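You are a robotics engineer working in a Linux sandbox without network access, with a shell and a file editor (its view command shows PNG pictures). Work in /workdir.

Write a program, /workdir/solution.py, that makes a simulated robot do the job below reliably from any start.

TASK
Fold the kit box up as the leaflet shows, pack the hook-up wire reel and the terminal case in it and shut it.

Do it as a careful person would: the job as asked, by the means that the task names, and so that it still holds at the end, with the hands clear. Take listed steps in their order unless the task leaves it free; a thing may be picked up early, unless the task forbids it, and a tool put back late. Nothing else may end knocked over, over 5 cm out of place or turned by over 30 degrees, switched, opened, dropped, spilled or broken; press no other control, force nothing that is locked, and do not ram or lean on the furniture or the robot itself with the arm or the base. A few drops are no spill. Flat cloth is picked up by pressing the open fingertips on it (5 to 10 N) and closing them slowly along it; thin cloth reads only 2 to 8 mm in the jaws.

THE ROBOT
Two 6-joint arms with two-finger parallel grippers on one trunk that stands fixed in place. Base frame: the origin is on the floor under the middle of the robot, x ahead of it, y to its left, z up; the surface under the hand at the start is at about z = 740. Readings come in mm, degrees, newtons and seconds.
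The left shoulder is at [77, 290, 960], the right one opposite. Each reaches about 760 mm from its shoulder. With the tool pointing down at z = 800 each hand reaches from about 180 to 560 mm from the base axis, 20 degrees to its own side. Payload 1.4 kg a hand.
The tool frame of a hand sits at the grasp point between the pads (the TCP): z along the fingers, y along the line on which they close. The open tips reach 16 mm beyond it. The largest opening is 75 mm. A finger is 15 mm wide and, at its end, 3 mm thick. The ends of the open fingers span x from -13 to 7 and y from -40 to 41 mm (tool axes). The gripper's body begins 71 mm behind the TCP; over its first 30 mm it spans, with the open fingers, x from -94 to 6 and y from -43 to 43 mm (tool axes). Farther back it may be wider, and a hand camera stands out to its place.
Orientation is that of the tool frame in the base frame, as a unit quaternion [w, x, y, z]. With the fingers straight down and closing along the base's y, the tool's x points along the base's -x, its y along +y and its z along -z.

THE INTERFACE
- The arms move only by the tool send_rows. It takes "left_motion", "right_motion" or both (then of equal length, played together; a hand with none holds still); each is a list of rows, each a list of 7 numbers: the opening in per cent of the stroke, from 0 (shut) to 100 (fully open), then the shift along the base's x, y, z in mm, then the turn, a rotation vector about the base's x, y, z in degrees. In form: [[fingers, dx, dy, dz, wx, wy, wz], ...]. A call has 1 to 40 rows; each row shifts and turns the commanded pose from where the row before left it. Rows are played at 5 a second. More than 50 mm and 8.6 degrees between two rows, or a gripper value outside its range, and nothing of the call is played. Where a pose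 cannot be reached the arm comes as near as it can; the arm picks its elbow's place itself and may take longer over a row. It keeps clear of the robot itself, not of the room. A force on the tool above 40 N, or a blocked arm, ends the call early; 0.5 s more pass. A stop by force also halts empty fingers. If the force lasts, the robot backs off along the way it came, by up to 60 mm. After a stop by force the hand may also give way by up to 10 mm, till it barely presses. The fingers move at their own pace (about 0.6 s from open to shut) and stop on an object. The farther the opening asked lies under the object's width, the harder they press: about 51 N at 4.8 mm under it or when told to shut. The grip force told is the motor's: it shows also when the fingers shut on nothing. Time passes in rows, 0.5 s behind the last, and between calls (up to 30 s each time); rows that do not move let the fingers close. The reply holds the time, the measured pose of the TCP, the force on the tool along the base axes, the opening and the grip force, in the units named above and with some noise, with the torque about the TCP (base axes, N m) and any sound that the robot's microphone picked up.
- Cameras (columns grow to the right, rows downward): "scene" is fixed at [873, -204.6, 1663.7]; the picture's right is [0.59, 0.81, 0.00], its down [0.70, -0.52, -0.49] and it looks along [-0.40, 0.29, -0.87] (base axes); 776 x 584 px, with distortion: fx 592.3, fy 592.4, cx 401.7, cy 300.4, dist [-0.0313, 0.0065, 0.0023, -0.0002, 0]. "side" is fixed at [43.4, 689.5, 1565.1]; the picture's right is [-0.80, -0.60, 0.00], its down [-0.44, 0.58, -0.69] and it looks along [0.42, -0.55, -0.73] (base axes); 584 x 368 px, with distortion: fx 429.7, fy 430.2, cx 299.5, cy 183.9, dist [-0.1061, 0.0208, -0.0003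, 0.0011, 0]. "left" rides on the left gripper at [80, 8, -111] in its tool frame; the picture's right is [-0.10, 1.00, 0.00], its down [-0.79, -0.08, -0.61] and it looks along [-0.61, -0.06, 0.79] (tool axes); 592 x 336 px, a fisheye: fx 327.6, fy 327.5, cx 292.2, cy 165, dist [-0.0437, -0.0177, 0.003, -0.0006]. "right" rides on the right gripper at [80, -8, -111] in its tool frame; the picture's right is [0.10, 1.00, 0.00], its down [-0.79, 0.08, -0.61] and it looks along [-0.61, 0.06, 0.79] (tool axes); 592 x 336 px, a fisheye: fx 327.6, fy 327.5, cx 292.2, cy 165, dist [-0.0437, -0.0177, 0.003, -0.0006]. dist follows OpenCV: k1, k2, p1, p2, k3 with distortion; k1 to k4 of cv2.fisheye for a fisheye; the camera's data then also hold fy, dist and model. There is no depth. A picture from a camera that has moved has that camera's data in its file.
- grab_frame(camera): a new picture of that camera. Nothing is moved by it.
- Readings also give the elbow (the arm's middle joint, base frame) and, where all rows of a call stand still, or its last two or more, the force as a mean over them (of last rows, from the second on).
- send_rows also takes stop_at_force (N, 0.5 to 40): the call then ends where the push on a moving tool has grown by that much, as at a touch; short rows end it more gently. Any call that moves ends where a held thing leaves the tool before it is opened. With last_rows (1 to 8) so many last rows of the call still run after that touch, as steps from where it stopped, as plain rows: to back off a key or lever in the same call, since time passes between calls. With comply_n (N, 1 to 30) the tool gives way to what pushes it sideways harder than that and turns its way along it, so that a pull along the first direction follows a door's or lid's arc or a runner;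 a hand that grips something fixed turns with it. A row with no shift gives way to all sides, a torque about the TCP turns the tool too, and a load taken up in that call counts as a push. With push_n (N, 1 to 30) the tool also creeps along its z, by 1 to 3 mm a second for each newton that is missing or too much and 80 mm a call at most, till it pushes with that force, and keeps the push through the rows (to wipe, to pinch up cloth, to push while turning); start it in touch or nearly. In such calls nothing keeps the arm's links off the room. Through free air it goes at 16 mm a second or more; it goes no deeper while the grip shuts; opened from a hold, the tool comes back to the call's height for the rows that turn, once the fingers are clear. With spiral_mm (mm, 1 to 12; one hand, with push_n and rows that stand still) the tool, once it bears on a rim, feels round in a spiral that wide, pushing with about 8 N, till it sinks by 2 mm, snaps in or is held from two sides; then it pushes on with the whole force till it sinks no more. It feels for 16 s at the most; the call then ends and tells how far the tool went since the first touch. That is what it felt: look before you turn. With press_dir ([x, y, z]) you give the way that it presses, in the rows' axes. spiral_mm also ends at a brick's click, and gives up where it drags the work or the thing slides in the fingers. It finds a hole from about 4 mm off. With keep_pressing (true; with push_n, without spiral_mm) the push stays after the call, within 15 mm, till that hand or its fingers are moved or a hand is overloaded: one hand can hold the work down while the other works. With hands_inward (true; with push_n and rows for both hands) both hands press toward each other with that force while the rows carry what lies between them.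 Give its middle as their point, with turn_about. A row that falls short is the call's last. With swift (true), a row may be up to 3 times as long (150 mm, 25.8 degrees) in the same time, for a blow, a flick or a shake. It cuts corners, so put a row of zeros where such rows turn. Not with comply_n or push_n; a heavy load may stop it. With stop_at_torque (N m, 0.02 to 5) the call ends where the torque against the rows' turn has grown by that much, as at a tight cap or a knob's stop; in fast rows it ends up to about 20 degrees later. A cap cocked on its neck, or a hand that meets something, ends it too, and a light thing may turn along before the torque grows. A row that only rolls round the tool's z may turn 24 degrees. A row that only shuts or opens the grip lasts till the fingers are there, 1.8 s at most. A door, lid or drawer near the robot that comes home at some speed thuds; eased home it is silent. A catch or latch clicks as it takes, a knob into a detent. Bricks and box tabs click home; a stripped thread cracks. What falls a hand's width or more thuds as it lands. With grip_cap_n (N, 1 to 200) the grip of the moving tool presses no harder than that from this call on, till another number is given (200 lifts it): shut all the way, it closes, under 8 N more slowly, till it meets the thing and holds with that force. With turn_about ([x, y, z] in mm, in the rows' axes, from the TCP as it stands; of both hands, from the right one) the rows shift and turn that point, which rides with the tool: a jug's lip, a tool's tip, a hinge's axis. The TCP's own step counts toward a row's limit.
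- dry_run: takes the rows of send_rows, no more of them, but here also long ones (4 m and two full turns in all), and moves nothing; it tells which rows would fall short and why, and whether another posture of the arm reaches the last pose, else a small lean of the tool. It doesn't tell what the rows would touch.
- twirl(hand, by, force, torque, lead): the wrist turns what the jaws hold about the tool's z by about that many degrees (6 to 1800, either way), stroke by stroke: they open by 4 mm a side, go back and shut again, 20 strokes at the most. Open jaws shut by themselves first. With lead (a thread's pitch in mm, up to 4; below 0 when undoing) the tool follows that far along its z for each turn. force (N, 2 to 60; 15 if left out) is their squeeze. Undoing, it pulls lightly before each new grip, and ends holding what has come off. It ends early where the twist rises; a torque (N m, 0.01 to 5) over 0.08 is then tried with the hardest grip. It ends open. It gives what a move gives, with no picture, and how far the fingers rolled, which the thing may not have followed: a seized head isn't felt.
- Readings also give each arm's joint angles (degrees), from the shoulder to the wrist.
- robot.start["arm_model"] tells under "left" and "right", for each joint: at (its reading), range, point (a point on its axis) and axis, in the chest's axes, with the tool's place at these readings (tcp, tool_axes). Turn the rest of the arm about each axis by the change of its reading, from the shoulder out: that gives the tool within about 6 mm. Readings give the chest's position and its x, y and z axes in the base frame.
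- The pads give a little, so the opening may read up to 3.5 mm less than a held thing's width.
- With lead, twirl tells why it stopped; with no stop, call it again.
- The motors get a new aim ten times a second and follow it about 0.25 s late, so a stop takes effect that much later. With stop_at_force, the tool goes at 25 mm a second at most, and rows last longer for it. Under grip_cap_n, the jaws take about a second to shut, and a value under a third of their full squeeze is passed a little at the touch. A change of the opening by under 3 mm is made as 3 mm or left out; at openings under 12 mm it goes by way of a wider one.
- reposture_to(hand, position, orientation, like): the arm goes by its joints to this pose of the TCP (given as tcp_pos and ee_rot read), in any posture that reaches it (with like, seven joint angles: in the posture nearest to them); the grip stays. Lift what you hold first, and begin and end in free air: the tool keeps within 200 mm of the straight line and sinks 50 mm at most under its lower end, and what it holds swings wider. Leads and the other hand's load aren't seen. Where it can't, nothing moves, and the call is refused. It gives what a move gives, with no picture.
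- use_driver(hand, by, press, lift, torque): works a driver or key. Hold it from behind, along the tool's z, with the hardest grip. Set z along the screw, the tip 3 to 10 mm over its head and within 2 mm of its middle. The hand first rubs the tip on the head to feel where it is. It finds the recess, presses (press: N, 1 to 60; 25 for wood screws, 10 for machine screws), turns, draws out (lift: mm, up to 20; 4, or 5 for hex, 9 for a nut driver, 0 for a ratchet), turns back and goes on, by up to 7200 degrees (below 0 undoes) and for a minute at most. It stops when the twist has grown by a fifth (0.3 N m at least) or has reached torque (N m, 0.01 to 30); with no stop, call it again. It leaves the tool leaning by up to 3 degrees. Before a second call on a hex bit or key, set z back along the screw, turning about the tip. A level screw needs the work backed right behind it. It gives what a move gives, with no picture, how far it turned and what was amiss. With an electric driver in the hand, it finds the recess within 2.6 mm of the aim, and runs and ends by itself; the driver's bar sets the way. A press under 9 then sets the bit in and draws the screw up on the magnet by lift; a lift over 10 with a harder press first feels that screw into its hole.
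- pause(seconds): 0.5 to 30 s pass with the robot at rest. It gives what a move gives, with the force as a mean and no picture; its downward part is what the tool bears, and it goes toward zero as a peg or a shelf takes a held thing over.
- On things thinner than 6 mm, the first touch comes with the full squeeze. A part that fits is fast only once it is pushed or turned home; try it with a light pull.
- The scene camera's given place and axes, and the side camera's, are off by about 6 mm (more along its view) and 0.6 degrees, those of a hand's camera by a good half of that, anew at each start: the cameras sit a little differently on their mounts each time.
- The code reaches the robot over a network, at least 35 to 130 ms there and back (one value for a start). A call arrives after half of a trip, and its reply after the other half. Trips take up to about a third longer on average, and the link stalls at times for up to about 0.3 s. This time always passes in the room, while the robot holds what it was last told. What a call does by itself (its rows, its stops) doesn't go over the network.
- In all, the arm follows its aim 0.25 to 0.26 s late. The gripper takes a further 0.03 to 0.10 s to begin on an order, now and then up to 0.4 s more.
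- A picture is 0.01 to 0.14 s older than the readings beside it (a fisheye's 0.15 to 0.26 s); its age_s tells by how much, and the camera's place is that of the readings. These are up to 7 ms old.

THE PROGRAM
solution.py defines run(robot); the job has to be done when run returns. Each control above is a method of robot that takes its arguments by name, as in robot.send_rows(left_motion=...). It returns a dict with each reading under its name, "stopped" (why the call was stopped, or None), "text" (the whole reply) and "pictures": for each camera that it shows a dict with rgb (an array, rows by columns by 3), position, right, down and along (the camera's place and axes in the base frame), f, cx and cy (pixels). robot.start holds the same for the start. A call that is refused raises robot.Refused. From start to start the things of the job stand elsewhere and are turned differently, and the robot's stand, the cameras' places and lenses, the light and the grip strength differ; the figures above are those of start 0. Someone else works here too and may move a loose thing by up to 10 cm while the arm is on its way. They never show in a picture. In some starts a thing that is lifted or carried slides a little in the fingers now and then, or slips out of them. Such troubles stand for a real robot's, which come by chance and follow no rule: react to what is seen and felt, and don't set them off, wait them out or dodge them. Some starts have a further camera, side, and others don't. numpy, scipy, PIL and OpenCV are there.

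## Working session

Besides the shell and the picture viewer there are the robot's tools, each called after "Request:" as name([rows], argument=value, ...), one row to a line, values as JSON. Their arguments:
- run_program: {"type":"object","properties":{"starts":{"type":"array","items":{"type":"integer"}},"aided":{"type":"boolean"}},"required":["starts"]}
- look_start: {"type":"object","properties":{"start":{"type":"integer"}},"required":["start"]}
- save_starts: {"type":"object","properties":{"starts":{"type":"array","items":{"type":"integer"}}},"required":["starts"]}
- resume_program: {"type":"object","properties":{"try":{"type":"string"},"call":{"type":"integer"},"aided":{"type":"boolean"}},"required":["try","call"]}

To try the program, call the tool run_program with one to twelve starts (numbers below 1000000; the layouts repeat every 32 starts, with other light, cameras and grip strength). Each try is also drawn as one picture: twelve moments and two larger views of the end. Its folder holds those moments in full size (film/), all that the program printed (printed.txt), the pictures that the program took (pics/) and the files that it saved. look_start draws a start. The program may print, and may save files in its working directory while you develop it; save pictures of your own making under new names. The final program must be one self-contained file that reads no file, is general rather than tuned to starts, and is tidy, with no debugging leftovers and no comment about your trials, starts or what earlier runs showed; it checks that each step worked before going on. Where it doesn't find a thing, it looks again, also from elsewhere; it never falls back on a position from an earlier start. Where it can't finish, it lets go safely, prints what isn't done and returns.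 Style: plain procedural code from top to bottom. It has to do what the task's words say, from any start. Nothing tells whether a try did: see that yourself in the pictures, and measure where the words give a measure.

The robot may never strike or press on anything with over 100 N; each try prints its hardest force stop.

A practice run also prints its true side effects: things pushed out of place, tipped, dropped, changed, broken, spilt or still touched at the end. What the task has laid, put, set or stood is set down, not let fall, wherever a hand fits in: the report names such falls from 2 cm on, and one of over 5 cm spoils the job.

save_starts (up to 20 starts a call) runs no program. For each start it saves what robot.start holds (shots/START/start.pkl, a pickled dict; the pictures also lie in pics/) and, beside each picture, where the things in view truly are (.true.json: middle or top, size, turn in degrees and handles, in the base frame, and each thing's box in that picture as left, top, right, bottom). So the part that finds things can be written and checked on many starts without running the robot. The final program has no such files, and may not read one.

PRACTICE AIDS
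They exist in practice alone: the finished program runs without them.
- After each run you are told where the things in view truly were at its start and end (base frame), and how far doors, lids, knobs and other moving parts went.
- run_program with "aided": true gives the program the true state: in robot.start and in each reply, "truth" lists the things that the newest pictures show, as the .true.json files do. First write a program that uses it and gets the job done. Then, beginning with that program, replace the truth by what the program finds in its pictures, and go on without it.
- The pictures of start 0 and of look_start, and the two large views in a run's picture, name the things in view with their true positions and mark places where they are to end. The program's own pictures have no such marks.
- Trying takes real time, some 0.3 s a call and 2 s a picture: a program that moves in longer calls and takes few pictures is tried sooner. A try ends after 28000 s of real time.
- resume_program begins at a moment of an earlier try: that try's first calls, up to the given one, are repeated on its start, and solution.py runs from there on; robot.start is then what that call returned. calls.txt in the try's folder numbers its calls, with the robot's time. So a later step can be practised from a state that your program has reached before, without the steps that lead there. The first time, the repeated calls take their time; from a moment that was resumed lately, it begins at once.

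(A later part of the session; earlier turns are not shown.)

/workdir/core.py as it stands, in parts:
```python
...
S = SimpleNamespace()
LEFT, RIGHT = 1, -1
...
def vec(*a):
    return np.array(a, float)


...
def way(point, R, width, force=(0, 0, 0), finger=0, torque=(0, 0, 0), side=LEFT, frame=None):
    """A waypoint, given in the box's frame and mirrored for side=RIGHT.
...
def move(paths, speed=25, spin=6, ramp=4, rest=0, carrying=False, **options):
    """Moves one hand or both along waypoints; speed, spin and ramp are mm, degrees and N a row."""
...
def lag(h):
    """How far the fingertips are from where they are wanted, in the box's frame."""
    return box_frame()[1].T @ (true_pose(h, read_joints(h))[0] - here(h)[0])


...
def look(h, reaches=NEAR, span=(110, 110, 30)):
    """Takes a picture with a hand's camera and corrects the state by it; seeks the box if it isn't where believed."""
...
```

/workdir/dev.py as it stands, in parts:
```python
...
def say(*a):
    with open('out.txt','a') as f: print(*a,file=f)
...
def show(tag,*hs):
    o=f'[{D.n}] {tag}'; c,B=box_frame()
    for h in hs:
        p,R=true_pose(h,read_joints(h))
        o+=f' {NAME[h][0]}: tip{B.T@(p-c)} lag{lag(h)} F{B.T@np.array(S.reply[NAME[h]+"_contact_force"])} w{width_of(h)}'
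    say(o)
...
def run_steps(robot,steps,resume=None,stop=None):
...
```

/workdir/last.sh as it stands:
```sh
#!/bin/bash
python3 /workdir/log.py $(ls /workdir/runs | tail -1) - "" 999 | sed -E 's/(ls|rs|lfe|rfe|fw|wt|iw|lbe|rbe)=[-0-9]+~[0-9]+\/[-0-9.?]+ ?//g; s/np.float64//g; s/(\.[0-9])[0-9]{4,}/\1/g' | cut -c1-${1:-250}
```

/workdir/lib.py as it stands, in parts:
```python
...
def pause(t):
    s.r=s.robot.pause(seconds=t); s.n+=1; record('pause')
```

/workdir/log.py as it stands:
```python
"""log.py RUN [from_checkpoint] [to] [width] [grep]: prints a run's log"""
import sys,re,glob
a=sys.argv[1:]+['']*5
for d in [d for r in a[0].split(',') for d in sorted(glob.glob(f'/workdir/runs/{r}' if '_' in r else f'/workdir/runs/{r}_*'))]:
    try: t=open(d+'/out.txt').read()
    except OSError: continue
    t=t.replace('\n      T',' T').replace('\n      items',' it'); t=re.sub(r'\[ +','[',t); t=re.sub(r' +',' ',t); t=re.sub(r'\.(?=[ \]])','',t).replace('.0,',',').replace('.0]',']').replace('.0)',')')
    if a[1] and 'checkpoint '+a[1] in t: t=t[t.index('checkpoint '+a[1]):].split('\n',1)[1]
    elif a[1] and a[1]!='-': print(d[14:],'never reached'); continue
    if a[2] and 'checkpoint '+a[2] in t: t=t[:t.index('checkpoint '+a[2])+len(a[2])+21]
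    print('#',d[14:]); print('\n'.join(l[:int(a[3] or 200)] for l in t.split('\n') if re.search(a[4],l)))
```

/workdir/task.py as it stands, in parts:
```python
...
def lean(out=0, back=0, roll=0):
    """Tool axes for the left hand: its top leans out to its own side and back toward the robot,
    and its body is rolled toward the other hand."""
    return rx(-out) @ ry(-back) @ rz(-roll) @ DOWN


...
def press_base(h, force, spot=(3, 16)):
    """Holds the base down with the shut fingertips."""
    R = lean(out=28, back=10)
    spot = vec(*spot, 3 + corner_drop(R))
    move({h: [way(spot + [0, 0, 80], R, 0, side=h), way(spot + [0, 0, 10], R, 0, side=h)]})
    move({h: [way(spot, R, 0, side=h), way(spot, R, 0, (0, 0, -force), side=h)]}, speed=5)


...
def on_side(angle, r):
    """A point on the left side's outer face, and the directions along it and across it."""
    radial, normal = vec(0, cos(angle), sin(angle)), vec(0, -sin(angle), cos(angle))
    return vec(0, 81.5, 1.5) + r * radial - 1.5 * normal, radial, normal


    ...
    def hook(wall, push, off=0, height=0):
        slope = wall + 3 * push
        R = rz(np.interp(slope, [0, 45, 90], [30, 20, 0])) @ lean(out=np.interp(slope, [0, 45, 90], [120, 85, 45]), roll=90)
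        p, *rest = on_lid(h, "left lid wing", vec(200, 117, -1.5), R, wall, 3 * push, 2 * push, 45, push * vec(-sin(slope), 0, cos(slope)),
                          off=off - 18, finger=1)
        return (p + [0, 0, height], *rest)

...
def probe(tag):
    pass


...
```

Request:
run_program(starts=[0,1,16,5,9,27], aided=true)

```text
start 0: the program ran to its end; ended at 136 s after 88 calls; force stops 1, the hardest at 40 N; side effects: kb is still touched; picture: runs/059_start0/film.png
truly, at the start (base frame, mm): kit box middle [400.0, -46.0, 741.0], turned -103.0 degrees; hook-up wire reel middle [387.0, -248.0, 749.0], turned -128.0 degrees; kit box inside top [401.0, -46.0, 743.0], turned -103.0 degrees; terminal case middle [378.0, 189.0, 749.0], turned -97.0 degrees; kit box right front ear middle [287.0, -129.0, 741.0], turned to -0.0 degrees (shut 90.0, open 0.0); kit box left front ear middle [333.0, 77.0, 741.0], turned to -0.0 degrees (shut 90.0, open 0.0); kit box right side middle [377.0, -149.0, 741.0], turned to -0.0 degrees (shut 90.0, open 0.0); kit box front wall middle [311.0, -26.0, 741.0], turned to -0.0 degrees (shut 90.0, open 0.0); kit box wall top middle [284.0, -20.0, 741.0], turned to -0.0 degrees (shut 90.0, open 0.0); kit box inner wall middle [258.0, -14.0, 741.0], turned to 0.0 degrees (shut 90.0, open 0.0); kit box left side middle [423.0, 57.0, 741.0], turned to -0.0 degrees (shut 90.0, open 0.0); kit box right back ear middle [465.0, -169.0, 741.0], turned to 0.0 degrees (shut 90.0, open 0.0); kit box back wall middle [488.0, -66.0, 741.0], turned to -0.0 degrees (shut 90.0, open 0.0); kit box left back ear middle [511.0, 37.0, 741.0], turned to 0.0 degrees (shut 90.0, open 0.0); kit box right lid wing middle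 [554.0, -178.0, 741.0], turned to 0.0 degrees (shut 90.0, open 0.0); kit box lid middle [572.0, -84.0, 741.0], turned to -0.0 degrees (shut 90.0, open 0.0)
truly, at the end (base frame, mm): kit box middle [343.0, -17.0, 741.0], turned -94.0 degrees; hook-up wire reel middle [290.0, -277.0, 749.0], turned -133.0 degrees; kit box inside top [345.0, -17.0, 743.0], turned -94.0 degrees; terminal case middle [291.0, 226.0, 749.0], turned -69.0 degrees; kit box left side middle [351.0, 88.0, 746.0], turned to 9.8 degrees (shut 90.0, open 0.0); kit box right side middle [335.0, -123.0, 742.0], turned to 0.1 degrees (shut 90.0, open 0.0); kit box left back ear middle [441.0, 81.0, 746.0], turned to 0.3 degrees (shut 90.0, open 0.0); kit box front wall middle [252.0, -11.0, 741.0], turned to 0.0 degrees (shut 90.0, open 0.0); kit box back wall middle [434.0, -24.0, 742.0], turned to 0.0 degrees (shut 90.0, open 0.0); kit box left front ear middle [259.0, 94.0, 746.0], turned to 0.0 degrees (shut 90.0, open 0.0); kit box wall top middle [225.0, -9.0, 742.0], turned to -0.0 degrees (shut 90.0, open 0.0); kit box right back ear middle [425.0, -129.0, 742.0], turned to 0.3 degrees (shut 90.0, open 0.0); kit box right front ear middle [243.0, -116.0, 742.0], turned to 0.0 degrees (shut 90.0, open 0.0); kit box inner wall middle [198.0, -7.0, 742.0], turned to -0.0 degrees (shut 90.0, open 0.0); kit box lid middle [519.0, -30.0, 742.0], turned to -0.0 degrees (shut 90.0, open 0.0); kit box left lid wing middle [529.0, 64.0, 742.0], turned to 0.0 degrees (shut 90.0, open 0.0)
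truly, parts that move: kit box right front ear turns from 90 (shut) to 0 (open) degrees: -0 at the start, -0 to -0 on the way, 0 at the end; kit box left front ear turns from 90 (shut) to 0 (open) degrees: -0 at the start, -0 to 0.1 on the way, 0 at the end; kit box right side turns from 90 (shut) to 0 (open) degrees: -0 at the start, -0 to 0.1 on the way, 0.1 at the end; kit box front wall turns from 90 (shut) to 0 (open) degrees: -0 at the start, -0 to -0 on the way, 0 at the end; kit box wall top turns from 90 (shut) to 0 (open) degrees: -0 at the start, -0 to -0 on the way, -0 at the end; kit box inner wall turns from 90 (shut) to 0 (open) degrees: 0 at the start, 0 to 0 on the way, -0 at the end; kit box left side turns from 90 (shut) to 0 (open) degrees: -0 at the start, -0 to 27.4 on the way, 9.8 at the end; kit box right back ear turns from 90 (shut) to 0 (open) degrees: 0 at the start, 0 to 0.3 on the way, 0.3 at the end

start 1: the program ran to its end; ended at 169 s after 108 calls; force stops 0; side effects: kb is still touched; picture: runs/059_start1/film.png
truly, at the start (base frame, mm): kit box middle [411.0, -123.0, 741.0], turned -124.0 degrees; hook-up wire reel middle [291.0, -289.0, 749.0], turned -92.0 degrees; kit box inside top [413.0, -124.0, 743.0], turned -124.0 degrees; terminal case middle [315.0, 158.0, 749.0], turned -100.0 degrees; kit box inner wall middle [290.0, -43.0, 741.0], turned to 0.0 degrees (shut 90.0, open 0.0); kit box wall top middle [313.0, -57.0, 741.0], turned to -0.0 degrees (shut 90.0, open 0.0); kit box left front ear middle [392.0, 16.0, 741.0], turned to -0.0 degrees (shut 90.0, open 0.0); kit box front wall middle [335.0, -73.0, 741.0], turned to -0.0 degrees (shut 90.0, open 0.0); kit box right side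 middle [353.0, -211.0, 741.0], turned to -0.0 degrees (shut 90.0, open 0.0); kit box right front ear middle [276.0, -160.0, 741.0], turned to -0.0 degrees (shut 90.0, open 0.0); kit box right back ear middle [428.0, -260.0, 741.0], turned to 0.0 degrees (shut 90.0, open 0.0); kit box left side middle [469.0, -35.0, 741.0], turned to -0.0 degrees (shut 90.0, open 0.0); kit box back wall middle [487.0, -173.0, 741.0], turned to -0.0 degrees (shut 90.0, open 0.0); kit box right lid wing middle [508.0, -301.0, 741.0], turned to 0.0 degrees (shut 90.0, open 0.0); kit box left back ear middle [545.0, -85.0, 741.0], turned to 0.0 degrees (shut 90.0, open 0.0); kit box lid middle [558.0, -220.0, 741.0], turned to -0.0 degrees (shut 90.0, open 0.0)
truly, at the end (base frame, mm): kit box middle [340.0, -31.0, 741.0], turned -94.0 degrees; hook-up wire reel middle [292.0, -354.0, 749.0], turned -109.0 degrees; kit box inside top [341.0, -32.0, 743.0], turned -94.0 degrees; terminal case middle [295.0, 220.0, 749.0], turned -72.0 degrees; kit box left side middle [347.0, 74.0, 742.0], turned to 1.3 degrees (shut 90.0, open 0.0); kit box right side middle [332.0, -137.0, 741.0], turned to 0.1 degrees (shut 90.0, open 0.0); kit box front wall middle [249.0, -25.0, 741.0], turned to 0.0 degrees (shut 90.0, open 0.0); kit box back wall middle [430.0, -38.0, 741.0], turned to 0.1 degrees (shut 90.0, open 0.0); kit box left back ear middle [437.0, 67.0, 742.0], turned to 0.3 degrees (shut 90.0, open 0.0); kit box wall top middle [222.0, -23.0, 742.0], turned to -0.0 degrees (shut 90.0, open 0.0); kit box right front ear middle [240.0, -130.0, 742.0], turned to 0.2 degrees (shut 90.0, open 0.0); kit box left front ear middle [255.0, 80.0, 742.0], turned to 0.1 degrees (shut 90.0, open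 0.0); kit box right back ear middle [422.0, -143.0, 742.0], turned to 0.2 degrees (shut 90.0, open 0.0); kit box inner wall middle [195.0, -21.0, 742.0], turned to -0.0 degrees (shut 90.0, open 0.0); kit box lid middle [515.0, -44.0, 742.0], turned to -0.1 degrees (shut 90.0, open 0.0); kit box left lid wing middle [525.0, 51.0, 742.0], turned to 0.0 degrees (shut 90.0, open 0.0)
truly, parts that move: kit box inner wall turns from 90 (shut) to 0 (open) degrees: 0 at the start, 0 to 0 on the way, -0 at the end; kit box wall top turns from 90 (shut) to 0 (open) degrees: -0 at the start, -0 to -0 on the way, -0 at the end; kit box left front ear turns from 90 (shut) to 0 (open) degrees: -0 at the start, -0 to 0.1 on the way, 0.1 at the end; kit box front wall turns from 90 (shut) to 0 (open) degrees: -0 at the start, -0 to 0.1 on the way, 0 at the end; kit box right side turns from 90 (shut) to 0 (open) degrees: -0 at the start, -0 to 0.1 on the way, 0.1 at the end; kit box right front ear turns from 90 (shut) to 0 (open) degrees: -0 at the start, -0 to 0.2 on the way, 0.2 at the end; kit box right back ear turns from 90 (shut) to 0 (open) degrees: 0 at the start, 0 to 0.2 on the way, 0.2 at the end; kit box left side turns from 90 (shut) to 0 (open) degrees: -0 at the start, -0 to 11.6 on the way, 1.3 at the end

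start 16: the program ran to its end; ended at 127 s after 74 calls; force stops 0; side effects: kb is still touched; picture: runs/059_start16/film.png
truly, at the start (base frame, mm): kit box middle [353.0, 162.0, 741.0], turned -99.0 degrees; hook-up wire reel middle [313.0, -76.0, 749.0], turned -58.0 degrees; kit box inside top [355.0, 162.0, 743.0], turned -99.0 degrees; terminal case middle [327.0, 367.0, 749.0], turned -81.0 degrees; kit box left front ear middle [277.0, 281.0, 741.0], turned to -0.0 degrees (shut 90.0, open 0.0); kit box left side middle [369.0, 267.0, 741.0], turned to -0.0 degrees (shut 90.0, open 0.0); kit box front wall middle [263.0, 176.0, 741.0], turned to -0.0 degrees (shut 90.0, open 0.0); kit box wall top middle [236.0, 180.0, 741.0], turned to -0.0 degrees (shut 90.0, open 0.0); kit box inner wall middle [209.0, 184.0, 741.0], turned to 0.0 degrees (shut 90.0, open 0.0); kit box left back ear middle [458.0, 253.0, 741.0], turned to 0.0 degrees (shut 90.0, open 0.0); kit box back wall middle [443.0, 149.0, 741.0], turned to -0.0 degrees (shut 90.0, open 0.0); kit box right front ear middle [246.0, 72.0, 741.0], turned to -0.0 degrees (shut 90.0, open 0.0); orange workshop t-shirt middle [559.0, -388.0, 776.0], its own corners (two of the hem, then the upper outer ends) [[564.0, -308.0, 742.0], [582.0, -384.0, 741.0], [461.0, -405.0, 741.0], [632.0, -328.0, 743.0]], the middle of its top edge [507.0, -479.0, 742.0], 17% lying open; kit box right side middle [337.0, 58.0, 741.0], turned to -0.0 degrees (shut 90.0, open 0.0); kit box left lid wing middle [544.0, 229.0, 741.0], turned to 0.0 degrees (shut 90.0, open 0.0); kit box right back ear middle [426.0, 44.0, 741.0], turned to 0.0 degrees (shut 90.0, open 0.0)
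truly, at the end (base frame, mm): kit box middle [350.0, 7.0, 741.0], turned -92.0 degrees; hook-up wire reel middle [302.0, -246.0, 749.0], turned -83.0 degrees; kit box inside top [352.0, 7.0, 743.0], turned -92.0 degrees; terminal case middle [327.0, 367.0, 749.0], turned -81.0 degrees; kit box left side middle [354.0, 113.0, 743.0], turned to 3.6 degrees (shut 90.0, open 0.0); kit box right side middle [346.0, -99.0, 741.0], turned to 0.1 degrees (shut 90.0, open 0.0); kit box front wall middle [259.0, 10.0, 742.0], turned to 0.1 degrees (shut 90.0, open 0.0); kit box back wall middle [441.0, 4.0, 741.0], turned to 0.1 degrees (shut 90.0, open 0.0); kit box left back ear middle [444.0, 109.0, 743.0], turned to 0.1 degrees (shut 90.0, open 0.0); kit box left front ear middle [262.0, 116.0, 743.0], turned to 0.0 degrees (shut 90.0, open 0.0); kit box wall top middle [232.0, 11.0, 742.0], turned to 0.0 degrees (shut 90.0, open 0.0); kit box right front ear middle [254.0, -95.0, 742.0], turned to 0.2 degrees (shut 90.0, open 0.0); kit box right back ear middle [436.0, -102.0, 742.0], turned to 0.1 degrees (shut 90.0, open 0.0); kit box inner wall middle [205.0, 12.0, 742.0], turned to 0.0 degrees (shut 90.0, open 0.0); kit box lid middle [526.0, 0.0, 742.0], turned to -0.0 degrees (shut 90.0, open 0.0); kit box left lid wing middle [533.0, 95.0, 742.0], turned to 0.0 degrees (shut 90.0, open 0.0)
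truly, parts that move: kit box left front ear turns from 90 (shut) to 0 (open) degrees: -0 at the start, -0 to -0 on the way, 0 at the end; kit box left side turns from 90 (shut) to 0 (open) degrees: -0 at the start, -0 to 13.3 on the way, 3.6 at the end; kit box front wall turns from 90 (shut) to 0 (open) degrees: -0 at the start, -0 to 0.1 on the way, 0.1 at the end; kit box wall top turns from 90 (shut) to 0 (open) degrees: -0 at the start, -0 to -0 on the way, 0 at the end; kit box inner wall turns from 90 (shut) to 0 (open) degrees: 0 at the start, 0 to 0 on the way, 0 at the end; kit box left back ear turns from 90 (shut) to 0 (open) degrees: 0 at the start, 0 to 0.1 on the way, 0.1 at the end; kit box back wall turns from 90 (shut) to 0 (open) degrees: -0 at the start, -0 to 0.1 on the way, 0.1 at the end; kit box right front ear turns from 90 (shut) to 0 (open) degrees: -0 at the start, -0 to 0.2 on the way, 0.2 at the end

start 5: the program ran to its end; ended at 60 s after 33 calls; force stops 0; side effects: none; picture: runs/059_start5/film.png
truly, at the start (base frame, mm): kit box middle [433.0, 45.0, 741.0], turned -103.0 degrees; hook-up wire reel middle [353.0, -128.0, 749.0], turned -95.0 degrees; kit box inside top [434.0, 45.0, 743.0], turned -103.0 degrees; terminal case middle [318.0, 271.0, 749.0], turned -81.0 degrees; kit box right front ear middle [319.0, -37.0, 741.0], turned to -0.0 degrees (shut 90.0, open 0.0); kit box right side middle [409.0, -58.0, 741.0], turned to -0.0 degrees (shut 90.0, open 0.0); kit box front wall middle [344.0, 65.0, 741.0], turned to -0.0 degrees (shut 90.0, open 0.0); kit box wall top middle [317.0, 72.0, 741.0], turned to -0.0 degrees (shut 90.0, open 0.0); kit box right back ear middle [497.0,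 -78.0, 741.0], turned to 0.0 degrees (shut 90.0, open 0.0); kit box inner wall middle [291.0, 78.0, 741.0], turned to 0.0 degrees (shut 90.0, open 0.0); kit box left front ear middle [366.0, 169.0, 741.0], turned to -0.0 degrees (shut 90.0, open 0.0); kit box back wall middle [521.0, 25.0, 741.0], turned to -0.0 degrees (shut 90.0, open 0.0); kit box left side middle [456.0, 148.0, 741.0], turned to -0.0 degrees (shut 90.0, open 0.0); kit box right lid wing middle [586.0, -87.0, 741.0], turned to 0.0 degrees (shut 90.0, open 0.0); kit box lid middle [604.0, 6.0, 741.0], turned to -0.0 degrees (shut 90.0, open 0.0); kit box left back ear middle [544.0, 128.0, 741.0], turned to 0.0 degrees (shut 90.0, open 0.0)
truly, at the end (base frame, mm): kit box middle [433.0, 45.0, 741.0], turned -103.0 degrees; hook-up wire reel middle [296.0, -103.0, 749.0], turned -91.0 degrees; kit box inside top [434.0, 45.0, 743.0], turned -103.0 degrees; terminal case middle [318.0, 271.0, 749.0], turned -81.0 degrees; kit box right front ear middle [319.0, -37.0, 741.0], turned to -0.0 degrees (shut 90.0, open 0.0); kit box right side middle [409.0, -58.0, 741.0], turned to -0.0 degrees (shut 90.0, open 0.0); kit box right back ear middle [497.0, -78.0, 741.0], turned to 0.0 degrees (shut 90.0, open 0.0); kit box front wall middle [344.0, 65.0, 741.0], turned to -0.0 degrees (shut 90.0, open 0.0); kit box wall top middle [317.0, 72.0, 741.0], turned to -0.0 degrees (shut 90.0, open 0.0); kit box inner wall middle [291.0, 78.0, 741.0], turned to 0.0 degrees (shut 90.0, open 0.0); kit box back wall middle [521.0, 25.0, 741.0], turned to -0.0 degrees (shut 90.0, open 0.0); kit box left front ear middle [366.0, 169.0, 741.0], turned to -0.0 degrees (shut 90.0, open 0.0); kit box right lid wing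 middle [586.0, -87.0, 741.0], turned to 0.0 degrees (shut 90.0, open 0.0); kit box left side middle [456.0, 148.0, 741.0], turned to -0.0 degrees (shut 90.0, open 0.0); kit box lid middle [604.0, 6.0, 741.0], turned to -0.0 degrees (shut 90.0, open 0.0); kit box left back ear middle [544.0, 128.0, 741.0], turned to 0.0 degrees (shut 90.0, open 0.0)
truly, parts that move: kit box right front ear turns from 90 (shut) to 0 (open) degrees: -0 at the start, -0 to -0 on the way, -0 at the end; kit box right side turns from 90 (shut) to 0 (open) degrees: -0 at the start, -0 to -0 on the way, -0 at the end; kit box front wall turns from 90 (shut) to 0 (open) degrees: -0 at the start, -0 to -0 on the way, -0 at the end; kit box wall top turns from 90 (shut) to 0 (open) degrees: -0 at the start, -0 to -0 on the way, -0 at the end; kit box right back ear turns from 90 (shut) to 0 (open) degrees: 0 at the start, 0 to 0 on the way, 0 at the end; kit box inner wall turns from 90 (shut) to 0 (open) degrees: 0 at the start, 0 to 0 on the way, 0 at the end; kit box left front ear turns from 90 (shut) to 0 (open) degrees: -0 at the start, -0 to -0 on the way, -0 at the end; kit box back wall turns from 90 (shut) to 0 (open) degrees: -0 at the start, -0 to -0 on the way, -0 at the end

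start 9: the program ran to its end; ended at 59 s after 33 calls; force stops 0; side effects: none; picture: runs/059_start9/film.png
truly, at the start (base frame, mm): kit box middle [466.0, 83.0, 741.0], turned -109.0 degrees; hook-up wire reel middle [391.0, -109.0, 749.0], turned -95.0 degrees; kit box inside top [468.0, 83.0, 743.0], turned -109.0 degrees; terminal case middle [397.0, 383.0, 749.0], turned -88.0 degrees; kit box inner wall middle [329.0, 132.0, 741.0], turned to 0.0 degrees (shut 90.0, open 0.0); kit box wall top middle [355.0, 123.0, 741.0], turned to -0.0 degrees (shut 90.0, open 0.0); kit box front wall middle [380.0, 113.0, 741.0], turned to -0.0 degrees (shut 90.0, open 0.0); kit box left front ear middle [414.0, 214.0, 741.0], turned to -0.0 degrees (shut 90.0, open 0.0); kit box right front ear middle [344.0, 15.0, 741.0], turned to -0.0 degrees (shut 90.0, open 0.0); kit box left side middle [501.0, 183.0, 741.0], turned to -0.0 degrees (shut 90.0, open 0.0); kit box right side middle [431.0, -16.0, 741.0], turned to -0.0 degrees (shut 90.0, open 0.0); kit box back wall middle [552.0, 53.0, 741.0], turned to -0.0 degrees (shut 90.0, open 0.0); kit box left back ear middle [586.0, 153.0, 741.0], turned to 0.0 degrees (shut 90.0, open 0.0); orange workshop t-shirt middle [659.0, -389.0, 776.0], its own corners (two of the hem, then the upper outer ends) [[663.0, -308.0, 742.0], [682.0, -384.0, 741.0], [561.0, -405.0, 741.0], [732.0, -328.0, 743.0]], the middle of its top edge [607.0, -479.0, 742.0], 17% lying open; kit box right back ear middle [516.0, -46.0, 741.0], turned to 0.0 degrees (shut 90.0, open 0.0)
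truly, at the end (base frame, mm): kit box middle [466.0, 83.0, 741.0], turned -109.0 degrees; hook-up wire reel middle [348.0, -70.0, 749.0], turned -99.0 degrees; kit box inside top [468.0, 83.0, 743.0], turned -109.0 degrees; terminal case middle [397.0, 383.0, 749.0], turned -88.0 degrees; kit box right side middle [431.0, -16.0, 741.0], turned to -0.0 degrees (shut 90.0, open 0.0); kit box right front ear middle [344.0, 15.0, 741.0], turned to -0.0 degrees (shut 90.0, open 0.0); kit box right back ear middle [516.0, -46.0, 741.0], turned to 0.0 degrees (shut 90.0, open 0.0); kit box right lid wing middle [603.0, -66.0, 741.0], turned to 0.0 degrees (shut 90.0, open 0.0); kit box front wall middle [380.0, 113.0, 741.0], turned to -0.0 degrees (shut 90.0, open 0.0); kit box back wall middle [552.0, 53.0, 741.0], turned to -0.0 degrees (shut 90.0, open 0.0); kit box wall top middle [355.0, 123.0, 741.0], turned to -0.0 degrees (shut 90.0, open 0.0); kit box inner wall middle [329.0, 132.0, 741.0], turned to 0.0 degrees (shut 90.0, open 0.0); kit box left front ear middle [414.0, 214.0, 741.0], turned to -0.0 degrees (shut 90.0, open 0.0); kit box lid middle [632.0, 25.0, 741.0], turned to -0.0 degrees (shut 90.0, open 0.0); kit box left side middle [501.0, 183.0, 741.0], turned to -0.0 degrees (shut 90.0, open 0.0); kit box left back ear middle [586.0, 153.0, 741.0], turned to 0.0 degrees (shut 90.0, open 0.0)
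truly, parts that move: kit box inner wall turns from 90 (shut) to 0 (open) degrees: 0 at the start, 0 to 0 on the way, 0 at the end; kit box wall top turns from 90 (shut) to 0 (open) degrees: -0 at the start, -0 to -0 on the way, -0 at the end; kit box front wall turns from 90 (shut) to 0 (open) degrees: -0 at the start, -0 to -0 on the way, -0 at the end; kit box left front ear turns from 90 (shut) to 0 (open) degrees: -0 at the start, -0 to -0 on the way, -0 at the end; kit box right front ear turns from 90 (shut) to 0 (open) degrees: -0 at the start, -0 to -0 on the way, -0 at the end; kit box left side turns from 90 (shut) to 0 (open) degrees: -0 at the start, -0 to -0 on the way, -0 at the end; kit box right side turns from 90 (shut) to 0 (open) degrees: -0 at the start, -0 to -0 on the way, -0 at the end; kit box back wall turns from 90 (shut) to 0 (open) degrees: -0 at the start, -0 to -0 on the way, -0 at the end

start 27: the program ran to its end; ended at 187 s after 122 calls; force stops 0; side effects: kb is still touched; picture: runs/059_start27/film.png
truly, at the start (base frame, mm): kit box middle [397.0, -43.0, 741.0], turned -50.0 degrees; hook-up wire reel middle [379.0, -276.0, 749.0], turned -78.0 degrees; kit box inside top [398.0, -42.0, 743.0], turned -50.0 degrees; terminal case middle [382.0, 205.0, 749.0], turned -96.0 degrees; kit box left back ear middle [399.0, 95.0, 741.0], turned to 0.0 degrees (shut 90.0, open 0.0); kit box left side middle [330.0, 38.0, 741.0], turned to -0.0 degrees (shut 90.0, open 0.0); kit box left front ear middle [259.0, -21.0, 741.0], turned to -0.0 degrees (shut 90.0, open 0.0); kit box left lid wing middle [474.0, 144.0, 741.0], turned to 0.0 degrees (shut 90.0, open 0.0); kit box inner wall middle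 [285.0, -136.0, 741.0], turned to 0.0 degrees (shut 90.0, open 0.0); kit box wall top middle [306.0, -119.0, 741.0], turned to -0.0 degrees (shut 90.0, open 0.0); kit box front wall middle [327.0, -101.0, 741.0], turned to -0.0 degrees (shut 90.0, open 0.0); kit box right front ear middle [393.0, -183.0, 741.0], turned to -0.0 degrees (shut 90.0, open 0.0); kit box back wall middle [467.0, 15.0, 741.0], turned to -0.0 degrees (shut 90.0, open 0.0); kit box lid middle [533.0, 69.0, 741.0], turned to -0.0 degrees (shut 90.0, open 0.0); kit box right side middle [464.0, -125.0, 741.0], turned to -0.0 degrees (shut 90.0, open 0.0); kit box lid flap middle [595.0, 121.0, 741.0], turned to 0.0 degrees (shut 90.0, open 0.0)
truly, at the end (base frame, mm): kit box middle [355.0, -22.0, 741.0], turned -87.0 degrees; hook-up wire reel middle [307.0, -272.0, 749.0], turned -77.0 degrees; kit box inside top [357.0, -22.0, 743.0], turned -87.0 degrees; terminal case middle [308.0, 231.0, 749.0], turned -69.0 degrees; kit box left side middle [349.0, 83.0, 741.0], turned to 0.0 degrees (shut 90.0, open 0.0); kit box right side middle [362.0, -128.0, 741.0], turned to 0.0 degrees (shut 90.0, open 0.0); kit box front wall middle [265.0, -28.0, 742.0], turned to 0.0 degrees (shut 90.0, open 0.0); kit box back wall middle [446.0, -17.0, 741.0], turned to 0.1 degrees (shut 90.0, open 0.0); kit box left back ear middle [439.0, 88.0, 742.0], turned to 0.3 degrees (shut 90.0, open 0.0); kit box right back ear middle [452.0, -123.0, 742.0], turned to 0.2 degrees (shut 90.0, open 0.0); kit box wall top middle [238.0, -29.0, 742.0], turned to -0.0 degrees (shut 90.0, open 0.0); kit box right front ear middle [269.0, -133.0, 742.0], turned to 0.1 degrees (shut 90.0, open 0.0); kit box left front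 ear middle [257.0, 78.0, 742.0], turned to 0.2 degrees (shut 90.0, open 0.0); kit box inner wall middle [211.0, -31.0, 742.0], turned to -0.0 degrees (shut 90.0, open 0.0); kit box lid middle [531.0, -12.0, 742.0], turned to -0.0 degrees (shut 90.0, open 0.0); kit box left lid wing middle [529.0, 83.0, 742.0], turned to 0.0 degrees (shut 90.0, open 0.0)
truly, parts that move: kit box left back ear turns from 90 (shut) to 0 (open) degrees: 0 at the start, 0 to 0.3 on the way, 0.3 at the end; kit box left side turns from 90 (shut) to 0 (open) degrees: -0 at the start, -0 to -0 on the way, 0 at the end; kit box left front ear turns from 90 (shut) to 0 (open) degrees: -0 at the start, -0 to 0.3 on the way, 0.2 at the end; kit box left lid wing turns from 90 (shut) to 0 (open) degrees: 0 at the start, 0 to 0 on the way, 0 at the end; kit box inner wall turns from 90 (shut) to 0 (open) degrees: 0 at the start, 0 to 0 on the way, -0 at the end; kit box wall top turns from 90 (shut) to 0 (open) degrees: -0 at the start, -0 to -0 on the way, -0 at the end; kit box front wall turns from 90 (shut) to 0 (open) degrees: -0 at the start, -0 to 0.2 on the way, 0 at the end; kit box right front ear turns from 90 (shut) to 0 (open) degrees: -0 at the start, -0 to 0.1 on the way, 0.1 at the end
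```

```bash
cd /workdir; ls runs | tail -6; for r in $(ls runs | tail -6); do echo $r; grep -E "FAILED|!!" runs/$r/out.txt | cut -c1-220; grep checkpoint runs/$r/out.txt | tail -1; done
```

```text
059_start0
059_start1
059_start16
059_start27
059_start5
059_start9
059_start0
[88] !! ['stopped in row 9 (left hand): the force on the tool passed its limit at 40 N (the readings are from after the stop); the commanded pose is now the measured one']
FAILED Setback('stopped in row 9 (left hand): the force on the tool passed its limit at 40 N (the readings are from after the stop); the commanded pose is now the measured one') ['fold_sides:327', 'fold_side:316', 'bend_
== checkpoint centre_blank call 73 t=116.1 cpu=22
059_start1
FAILED Setback('the finger has lost the side') ['fold_sides:327', 'fold_side:316', 'bend_side:295']
== checkpoint centre_blank call 93 t=146.5 cpu=24
059_start16
FAILED Setback('the finger has lost the side') ['fold_sides:327', 'fold_side:316', 'bend_side:295']
== checkpoint centre_blank call 59 t=103.6 cpu=21
059_start27
FAILED Setback('the finger has lost the side') ['fold_sides:327', 'fold_side:316', 'bend_side:295']
== checkpoint centre_blank call 108 t=165.8 cpu=23
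059_start5
FAILED Setback("the hook-up wire reel isn't in the hand") ['clear_items:178', 'pick:143', 'check_held:148']
== checkpoint map_clutter call 25 t=37.0 cpu=19
059_start9
FAILED Setback("the hook-up wire reel isn't in the hand") ['clear_items:178', 'pick:143', 'check_held:148']
== checkpoint map_clutter call 25 t=35.7 cpu=20
```

```bash
cd /workdir; python3 log.py 059_start0,059_start1,059_start16,059_start27 centre_blank "" 230; python3 log.py 059_start5,059_start9 survey "" 230
```

```text
# 059_start0
[78] look l 211/318 off0.00 box [349.2 -13.4 -3.6] err [6.2 3.6 0.4] 
[81] prise (14, 11.5, 4) l: tip[-2.8 108.7 14 ] lag[-2.8 0.1 -0.4] F[0.3 12.6 -1.6] w40.9
[82] prise (21, 11.5, 6) l: tip[-2.8 106.9 20.6] lag[-2.8 -0.2 0.5] F[-0.1 12.7 -0.7] w40.9
[83] prise (27, 11.5, 6) l: tip[-2.6 104.8 26 ] lag[-2.6 -0.4 1.3] F[-0.5 12.9 0.6] w40.9
[83] prised l: tip[-2.6 104.8 26 ] lag[-2.6 -0.4 1.3] F[-0.5 12.9 0.6] w40.9 T ls=27.4 box=(343, -17, 741, -4, 0)
[87] look l 238/334 off0.06 box [348.9 -13.2 -3.6] err [5.9 3.8 0.4] ls=10~1/9.8
[88] !! ['stopped in row 9 (left hand): the force on the tool passed its limit at 40 N (the readings are from after the stop); the commanded pose is now the measured one']
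FAILED Setback('stopped in row 9 (left hand): the force on the tool passed its limit at 40 N (the readings are from after the stop); the commanded pose is now the measured one') ['fold_sides:327', 'fold_side:316', 'bend_side:287',

# 059_start1
[98] look l 225/322 off0.00 box [348.1 -28.4 -3.8] err [8.1 2.6 0.2] 
[101] prise (14, 11.5, 4) l: tip[-4.4 108.4 13.9] lag[-4.4 -0.2 -0.6] F[0.3 13.1 -2.5] w40.9
[102] prise (21, 11.5, 6) l: tip[12.1 37.1 45 ] lag[12.1 -70 24.9] F[0.6 -0.4 -1.2] w39.9
[102] prised l: tip[12.1 37.1 45 ] lag[12.1 -70 24.9] F[0.6 -0.4 -1.2] w39.9 T box=(340, -31, 741, -4, 0)
[106] look l 237/333 off0.00 box [347.9 -28.1 -3.9] err [7.9 2.9 0.1] ls=1~1/0.0
[108] swing 60 force 3.3 trail -18.7 l: tip[3.2 75.5 60.5] lag[3.2 -15.8 10.1] F[-0.4 0.5 -0.5] w33.9
FAILED Setback('the finger has lost the side') ['fold_sides:327', 'fold_side:316', 'bend_side:295']

# 059_start16
[64] look l 200/279 off0.00 box [344.2 6.5 -1.8] err [-5.8 -1.5 0.2] 
[67] prise (14, 11.5, 4) l: tip[-2.6 107.4 14.8] lag[-2.6 -1.3 0.4] F[-1.1 13 -1.5] w40.9
[68] prise (21, 11.5, 6) l: tip[14.8 41.6 41.7] lag[14.8 -65.4 21.6] F[0.6 -1.1 -1.8] w39.9
[68] prised l: tip[14.8 41.6 41.7] lag[14.8 -65.4 21.6] F[0.6 -1.1 -1.8] w39.9 T ls=1.8 box=(350, 7, 741, -2, 0)
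[72] look l 252/327 off0.00 box [344.2 6.6 -1.9] err [-5.8 -0.4 0.1] ls=2~1/1.8
[74] swing 60 force 3.4 trail -18.2 l: tip[4.2 75.8 59.9] lag[4.2 -14.8 10.8] F[0.2 0.5 -1.3] w33.9
FAILED Setback('the finger has lost the side') ['fold_sides:327', 'fold_side:316', 'bend_side:295']

# 059_start27
[113] look l 194/298 off0.00 box [345.5 -21.8 3.5] err [-9.5 0.2 0.5] 
[116] prise (14, 11.5, 4) l: tip[21.4 42.7 42.2] lag[21.4 -66 27.8] F[1.6 -0.8 -0.8] w40.0
[116] prised l: tip[21.4 42.7 42.2] lag[21.4 -66 27.8] F[1.6 -0.8 -0.8] w40.0 T box=(355, -22, 741, 3, 0)
[120] look l 212/309 off0.00 box [345.4 -21.8 3.5] err [-9.6 0.2 0.5] ls=1~1/0.0
[122] swing 60 force 3.3 trail -20.3 l: tip[7.7 74.7 62.3] lag[7.7 -16.4 12.2] F[0.5 -0.4 -0.9] w34.0
FAILED Setback('the finger has lost the side') ['fold_sides:327', 'fold_side:316', 'bend_side:295']

# 059_start5
[25] hook-up wire reel [350.4 -136 0 ]
[25] terminal case [315.8 276.9 8.7]
== checkpoint find_items call 25 t=37.0 cpu=19
[25] clutter 50 bench [345 -15 0] [448 -15 0]
== checkpoint map_clutter call 25 t=37.0 cpu=19 it [([353, -128, 749], -5, 0), ([318, 271, 749], 9, 0)]
[27] hook-up wire reel [356.9 -127.8 -4.9] it [([297, -108, 749], -1, 0), ([318, 271, 749], 9, 0)]
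[29] hook-up wire reel [333.8 -119.8 -1.5]
FAILED Setback("the hook-up wire reel isn't in the hand") ['clear_items:178', 'pick:143', 'check_held:148']

# 059_start9
[25] hook-up wire reel [390 -106.7 0 ]
[25] terminal case [396.2 387.1 2 ]
== checkpoint find_items call 25 t=35.7 cpu=20
[25] clutter 146 bench [345 -15 0] [448 10 0]
== checkpoint map_clutter call 25 t=35.7 cpu=20 it [([391, -109, 749], -5, 0), ([397, 383, 749], 2, 0)]
[27] hook-up wire reel [396.4 -108.7 -5.4] it [([391, -109, 749], -5, 0), ([397, 383, 749], 2, 0)]
[29] hook-up wire reel [395.6 -108.7 -5.3]
FAILED Setback("the hook-up wire reel isn't in the hand") ['clear_items:178', 'pick:143', 'check_held:148']
```

```bash
cd /workdir
cat > exp.py <<'E'
from dev import *
import task
from task import *
hook(task)
def test():
    h=LEFT
    move({h: [way(vec(0, 130, 110), lean(out=8), 40, side=h)]})
    press_base(-h, 18)
    first=True
    for out,down,ramp in ((8,2.5,4),(8,6,2),(0,2.5,4),(0,6,2),(15,4,2),(-8,4,2)):
        R=lean(out=out)
        def pad(angle, push=0, lift=0, gap=0, height=0):
            point, radial, normal = on_side(angle, 48 + gap)
            return way(point + [0, 0, height], R, 40, lift * normal - push * radial, 1, side=h)
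        say('variant',out,down,ramp)
        move({h: [pad(0, gap=8, height=70 if first else 30), pad(0, gap=8, height=14)]}, rest=1)
        if first: task.look(h)
        first=False
        move({h: [pad(0, 0, -6, gap=8)]}, speed=5, rest=1); show('table',h)
        move({h: [pad(0, 1, -down-.5)]}, speed=5, rest=1); show('in',h)
        move({h: [pad(0, 11.5, -down)]}, speed=5, rest=1,ramp=ramp); show('push',h)
        for st in ((0,11.5,0),(4,11.5,1.3),(8,11.5,2.5)):
            move({h: [pad(*st)]}, speed=5, rest=1); task.probe(str(st))
            if h*lag(h)[1]<-15: break
        else:
            S.robot.pause(seconds=4); task.probe('creep')
        move({h: [pad(4,3,0,height=3 if h*lag(h)[1]>-15 else 25), pad(4,gap=12,height=20)]}, speed=8)
E
cat > solution.py <<'E'
import sys; sys.path.insert(0,'/workdir')
from exp import *
def run(robot):
    run_steps(robot,[centre_blank,test],resume=('059_start27','centre_blank'))
E
python3 -c "import solution"
```

```text
(no output)
```

Request:
resume_program(try="059_start27", call=108, aided=true)

```text
start 27: the program ran to its end; ended at 246 s after 66 calls; force stops 0; side effects: kb is still touched; picture: runs/060_start27/film.png
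truly, at the start (base frame, mm): kit box middle [397.0, -43.0, 741.0], turned -50.0 degrees; hook-up wire reel middle [379.0, -276.0, 749.0], turned -78.0 degrees; kit box inside top [398.0, -42.0, 743.0], turned -50.0 degrees; terminal case middle [382.0, 205.0, 749.0], turned -96.0 degrees; kit box left back ear middle [399.0, 95.0, 741.0], turned to 0.0 degrees (shut 90.0, open 0.0); kit box left side middle [330.0, 38.0, 741.0], turned to -0.0 degrees (shut 90.0, open 0.0); kit box left front ear middle [259.0, -21.0, 741.0], turned to -0.0 degrees (shut 90.0, open 0.0); kit box left lid wing middle [474.0, 144.0, 741.0], turned to 0.0 degrees (shut 90.0, open 0.0); kit box inner wall middle [285.0, -136.0, 741.0], turned to 0.0 degrees (shut 90.0, open 0.0); kit box wall top middle [306.0, -119.0, 741.0], turned to -0.0 degrees (shut 90.0, open 0.0); kit box front wall middle [327.0, -101.0, 741.0], turned to -0.0 degrees (shut 90.0, open 0.0); kit box right front ear middle [393.0, -183.0, 741.0], turned to -0.0 degrees (shut 90.0, open 0.0); kit box back wall middle [467.0, 15.0, 741.0], turned to -0.0 degrees (shut 90.0, open 0.0); kit box lid middle [533.0, 69.0, 741.0], turned to -0.0 degrees (shut 90.0, open 0.0); kit box right side middle [464.0, -125.0, 741.0], turned to -0.0 degrees (shut 90.0, open 0.0); kit box lid flap middle [595.0, 121.0, 741.0], turned to 0.0 degrees (shut 90.0, open 0.0)
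truly, at the end (base frame, mm): kit box middle [356.0, -24.0, 741.0], turned -87.0 degrees; hook-up wire reel middle [307.0, -272.0, 749.0], turned -77.0 degrees; kit box inside top [357.0, -24.0, 743.0], turned -87.0 degrees; terminal case middle [308.0, 231.0, 749.0], turned -69.0 degrees; kit box left side middle [350.0, 81.0, 742.0], turned to 0.1 degrees (shut 90.0, open 0.0); kit box right side middle [361.0, -130.0, 742.0], turned to 0.1 degrees (shut 90.0, open 0.0); kit box left back ear middle [441.0, 86.0, 742.0], turned to 0.4 degrees (shut 90.0, open 0.0); kit box front wall middle [265.0, -29.0, 742.0], turned to 0.0 degrees (shut 90.0, open 0.0); kit box back wall middle [446.0, -20.0, 741.0], turned to 0.1 degrees (shut 90.0, open 0.0); kit box left front ear middle [258.0, 77.0, 742.0], turned to 0.2 degrees (shut 90.0, open 0.0); kit box right back ear middle [451.0, -125.0, 742.0], turned to 0.2 degrees (shut 90.0, open 0.0); kit box wall top middle [238.0, -30.0, 742.0], turned to -0.0 degrees (shut 90.0, open 0.0); kit box right front ear middle [269.0, -134.0, 742.0], turned to 0.1 degrees (shut 90.0, open 0.0); kit box inner wall middle [211.0, -31.0, 742.0], turned to -0.0 degrees (shut 90.0, open 0.0); kit box lid middle [532.0, -15.0, 742.0], turned to -0.1 degrees (shut 90.0, open 0.0); kit box left lid wing middle [530.0, 79.0, 742.0], turned to 0.0 degrees (shut 90.0, open 0.0)
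truly, parts that move: kit box left back ear turns from 90 (shut) to 0 (open) degrees: 0 at the start, 0 to 0.4 on the way, 0.4 at the end; kit box left side turns from 90 (shut) to 0 (open) degrees: -0 at the start, -0 to 8.2 on the way, 0.1 at the end; kit box left front ear turns from 90 (shut) to 0 (open) degrees: -0 at the start, -0 to 0.3 on the way, 0.2 at the end; kit box left lid wing turns from 90 (shut) to 0 (open) degrees: 0 at the start, 0 to 0 on the way, 0 at the end; kit box inner wall turns from 90 (shut) to 0 (open) degrees: 0 at the start, 0 to 0 on the way, -0 at the end; kit box wall top turns from 90 (shut) to 0 (open) degrees: -0 at the start, -0 to -0 on the way, -0 at the end; kit box front wall turns from 90 (shut) to 0 (open) degrees: -0 at the start, -0 to 0.2 on the way, 0 at the end; kit box right front ear turns from 90 (shut) to 0 (open) degrees: -0 at the start, -0 to 0.1 on the way, 0.1 at the end
```

```bash
cd /workdir; ./last.sh 170
```

```text
# 060_start27
variant 8 2.5 4
[113] look l 196/299 off0.00 box [345.5 -21.8 3.5] err [-9.5 0.2 0.5] 
[114] table l: tip[-3.1 121.9 1.7] lag[-3.1 4.2 -1.1] F[0.7 0.1 9.9] w39.8
[115] in l: tip[-3.5 118.4 1.7] lag[-3.5 8.7 -1.1] F[-0.7 3.6 3.4] w40.0
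[116] push l: tip[-3.4 109.6 3.3] lag[-3.4 -0.1 0.5] F[-0.3 12.4 2.7] w40.9
[117] (0, 11.5, 0) l: tip[-3.2 109.5 3.4] lag[-3.2 -0.2 0.7] F[-0.3 11.9 -0.1] w40.9 T box=(355, -22, 741, 3, 0)
[119] (4, 11.5, 1.3) l: tip[-2.7 109.4 5.5] lag[-2.7 -0.3 -0.6] F[0 11.7 -1.5] w40.9 T ls=1.7
[121] (8, 11.5, 2.5) l: tip[-2.7 109 9.8] lag[-2.7 -0.4 0.3] F[-0 11.2 -1.7] w40.9 T ls=7.3
[123] creep l: tip[-2.7 109 9.8] lag[-2.7 -0.4 0.3] F[-0 11.2 -1.7] w40.9 T box=(356, -23, 741, 3, 0)
variant 8 6 2
[127] table l: tip[-2.9 121.8 1.6] lag[-2.9 4.1 -1.2] F[0.3 1.1 10.7] w39.8
[128] in l: tip[-3.1 120.8 1.5] lag[-3.1 11.1 -1.3] F[-1.2 4 8.9] w40.2
[129] push l: tip[-3.5 109.4 3.1] lag[-3.5 -0.3 0.3] F[-0.9 12.4 6.2] w40.9
[130] (0, 11.5, 0) l: tip[-3.2 109 3.3] lag[-3.2 -0.7 0.5] F[-0.7 11 0.3] w40.9 T ls=1.1
[132] (4, 11.5, 1.3) l: tip[-2.8 108.7 6.1] lag[-2.8 -1 -0.1] F[0.9 11.1 -1.4] w40.9 T ls=3.5
[134] (8, 11.5, 2.5) l: tip[-2.5 108.2 9.6] lag[-2.5 -1.2 0.1] F[-0.1 10.7 -1.5] w40.9 T ls=7.8
[136] creep l: tip[-2.5 108.2 9.6] lag[-2.5 -1.2 0.1] F[-0.1 10.7 -1.5] w40.9 T 
variant 0 2.5 4
[140] table l: tip[-2.3 119.2 1.3] lag[-2.3 1.7 1.3] F[-0.3 1.5 8.2] w39.8
[141] in l: tip[-0.2 109.2 1.8] lag[-0.2 -0.3 1.8] F[-2.1 2.6 3.4] w39.8
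[142] push l: tip[-1.4 108.6 2.7] lag[-1.4 -0.9 2.7] F[-1.3 12.7 3.3] w40.7
[143] (0, 11.5, 0) l: tip[18.4 44.8 11.2] lag[18.4 -64.7 11.2] F[-0.2 0.7 -0.2] w40.0 T ls=0.0 box=(356, -24, 741, 3, 0)
variant 0 6 2
[147] table l: tip[-1.5 118.7 1.3] lag[-1.5 1.2 1.3] F[-1.4 2.6 10.8] w39.8
[148] in l: tip[-1.8 117.7 2.1] lag[-1.8 8.2 2.1] F[0.1 4.2 9.8] w39.6
[149] push l: tip[-1 108.9 2.6] lag[-1 -0.6 2.6] F[-0.7 15 7.6] w40.7
[150] (0, 11.5, 0) l: tip[-0.3 108.2 2.9] lag[-0.3 -1.3 2.9] F[-0.9 11.4 2 ] w40.7 T 
[152] (4, 11.5, 1.3) l: tip[21.4 38.2 26.2] lag[21.4 -71.3 22.9] F[2.1 -0.3 -1.4] w40.0 T 
variant 15 4 2
[156] table l: tip[-4.4 122.5 4.2] lag[-4.4 4.4 -1 ] F[-0.5 0.4 9.3] w39.8
[157] in l: tip[-4.3 121 4.1] lag[-4.3 10.9 -1 ] F[-0.4 4.1 7.9] w40.0
[158] push l: tip[-1.8 108.4 5.3] lag[-1.8 -1.8 0.2] F[-0.8 11.5 4.1] w40.7
[159] (0, 11.5, 0) l: tip[-1.8 108.3 5.8] lag[-1.8 -1.9 0.7] F[-1.1 10.7 0 ] w40.9 T 
[161] (4, 11.5, 1.3) l: tip[-1.4 108 7.8] lag[-1.4 -2.1 -0.8] F[-0.3 11.2 -1.6] w40.9 T ls=1.6
[163] (8, 11.5, 2.5) l: tip[-1.2 107.9 11.8] lag[-1.2 -2.1 -0 ] F[-1.4 11.4 -1.5] w40.9 T ls=6.3
[165] creep l: tip[-1.2 107.9 11.8] lag[-1.2 -2.1 -0 ] F[-1.4 11.4 -1.5] w40.9 T 
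variant -8 4 2
[169] table l: tip[-1.4 118.8 4.4] lag[-1.4 1.1 7.1] F[-0.2 1.8 11.9] w39.8
[170] in l: tip[-1.6 117.7 5.1] lag[-1.6 8 7.8] F[-1 5.9 9.9] w39.6
[171] push l: tip[23.3 31.5 5.9] lag[23.3 -78.2 8.7] F[-1.3 2.3 0.4] w40.0
[172] (0, 11.5, 0) l: tip[22.7 32.6 8.4] lag[22.7 -77.1 11.2] F[-0.2 0.7 0 ] w40.0 T ls=0.1
== checkpoint test call 174 t=245.6 cpu=2
```

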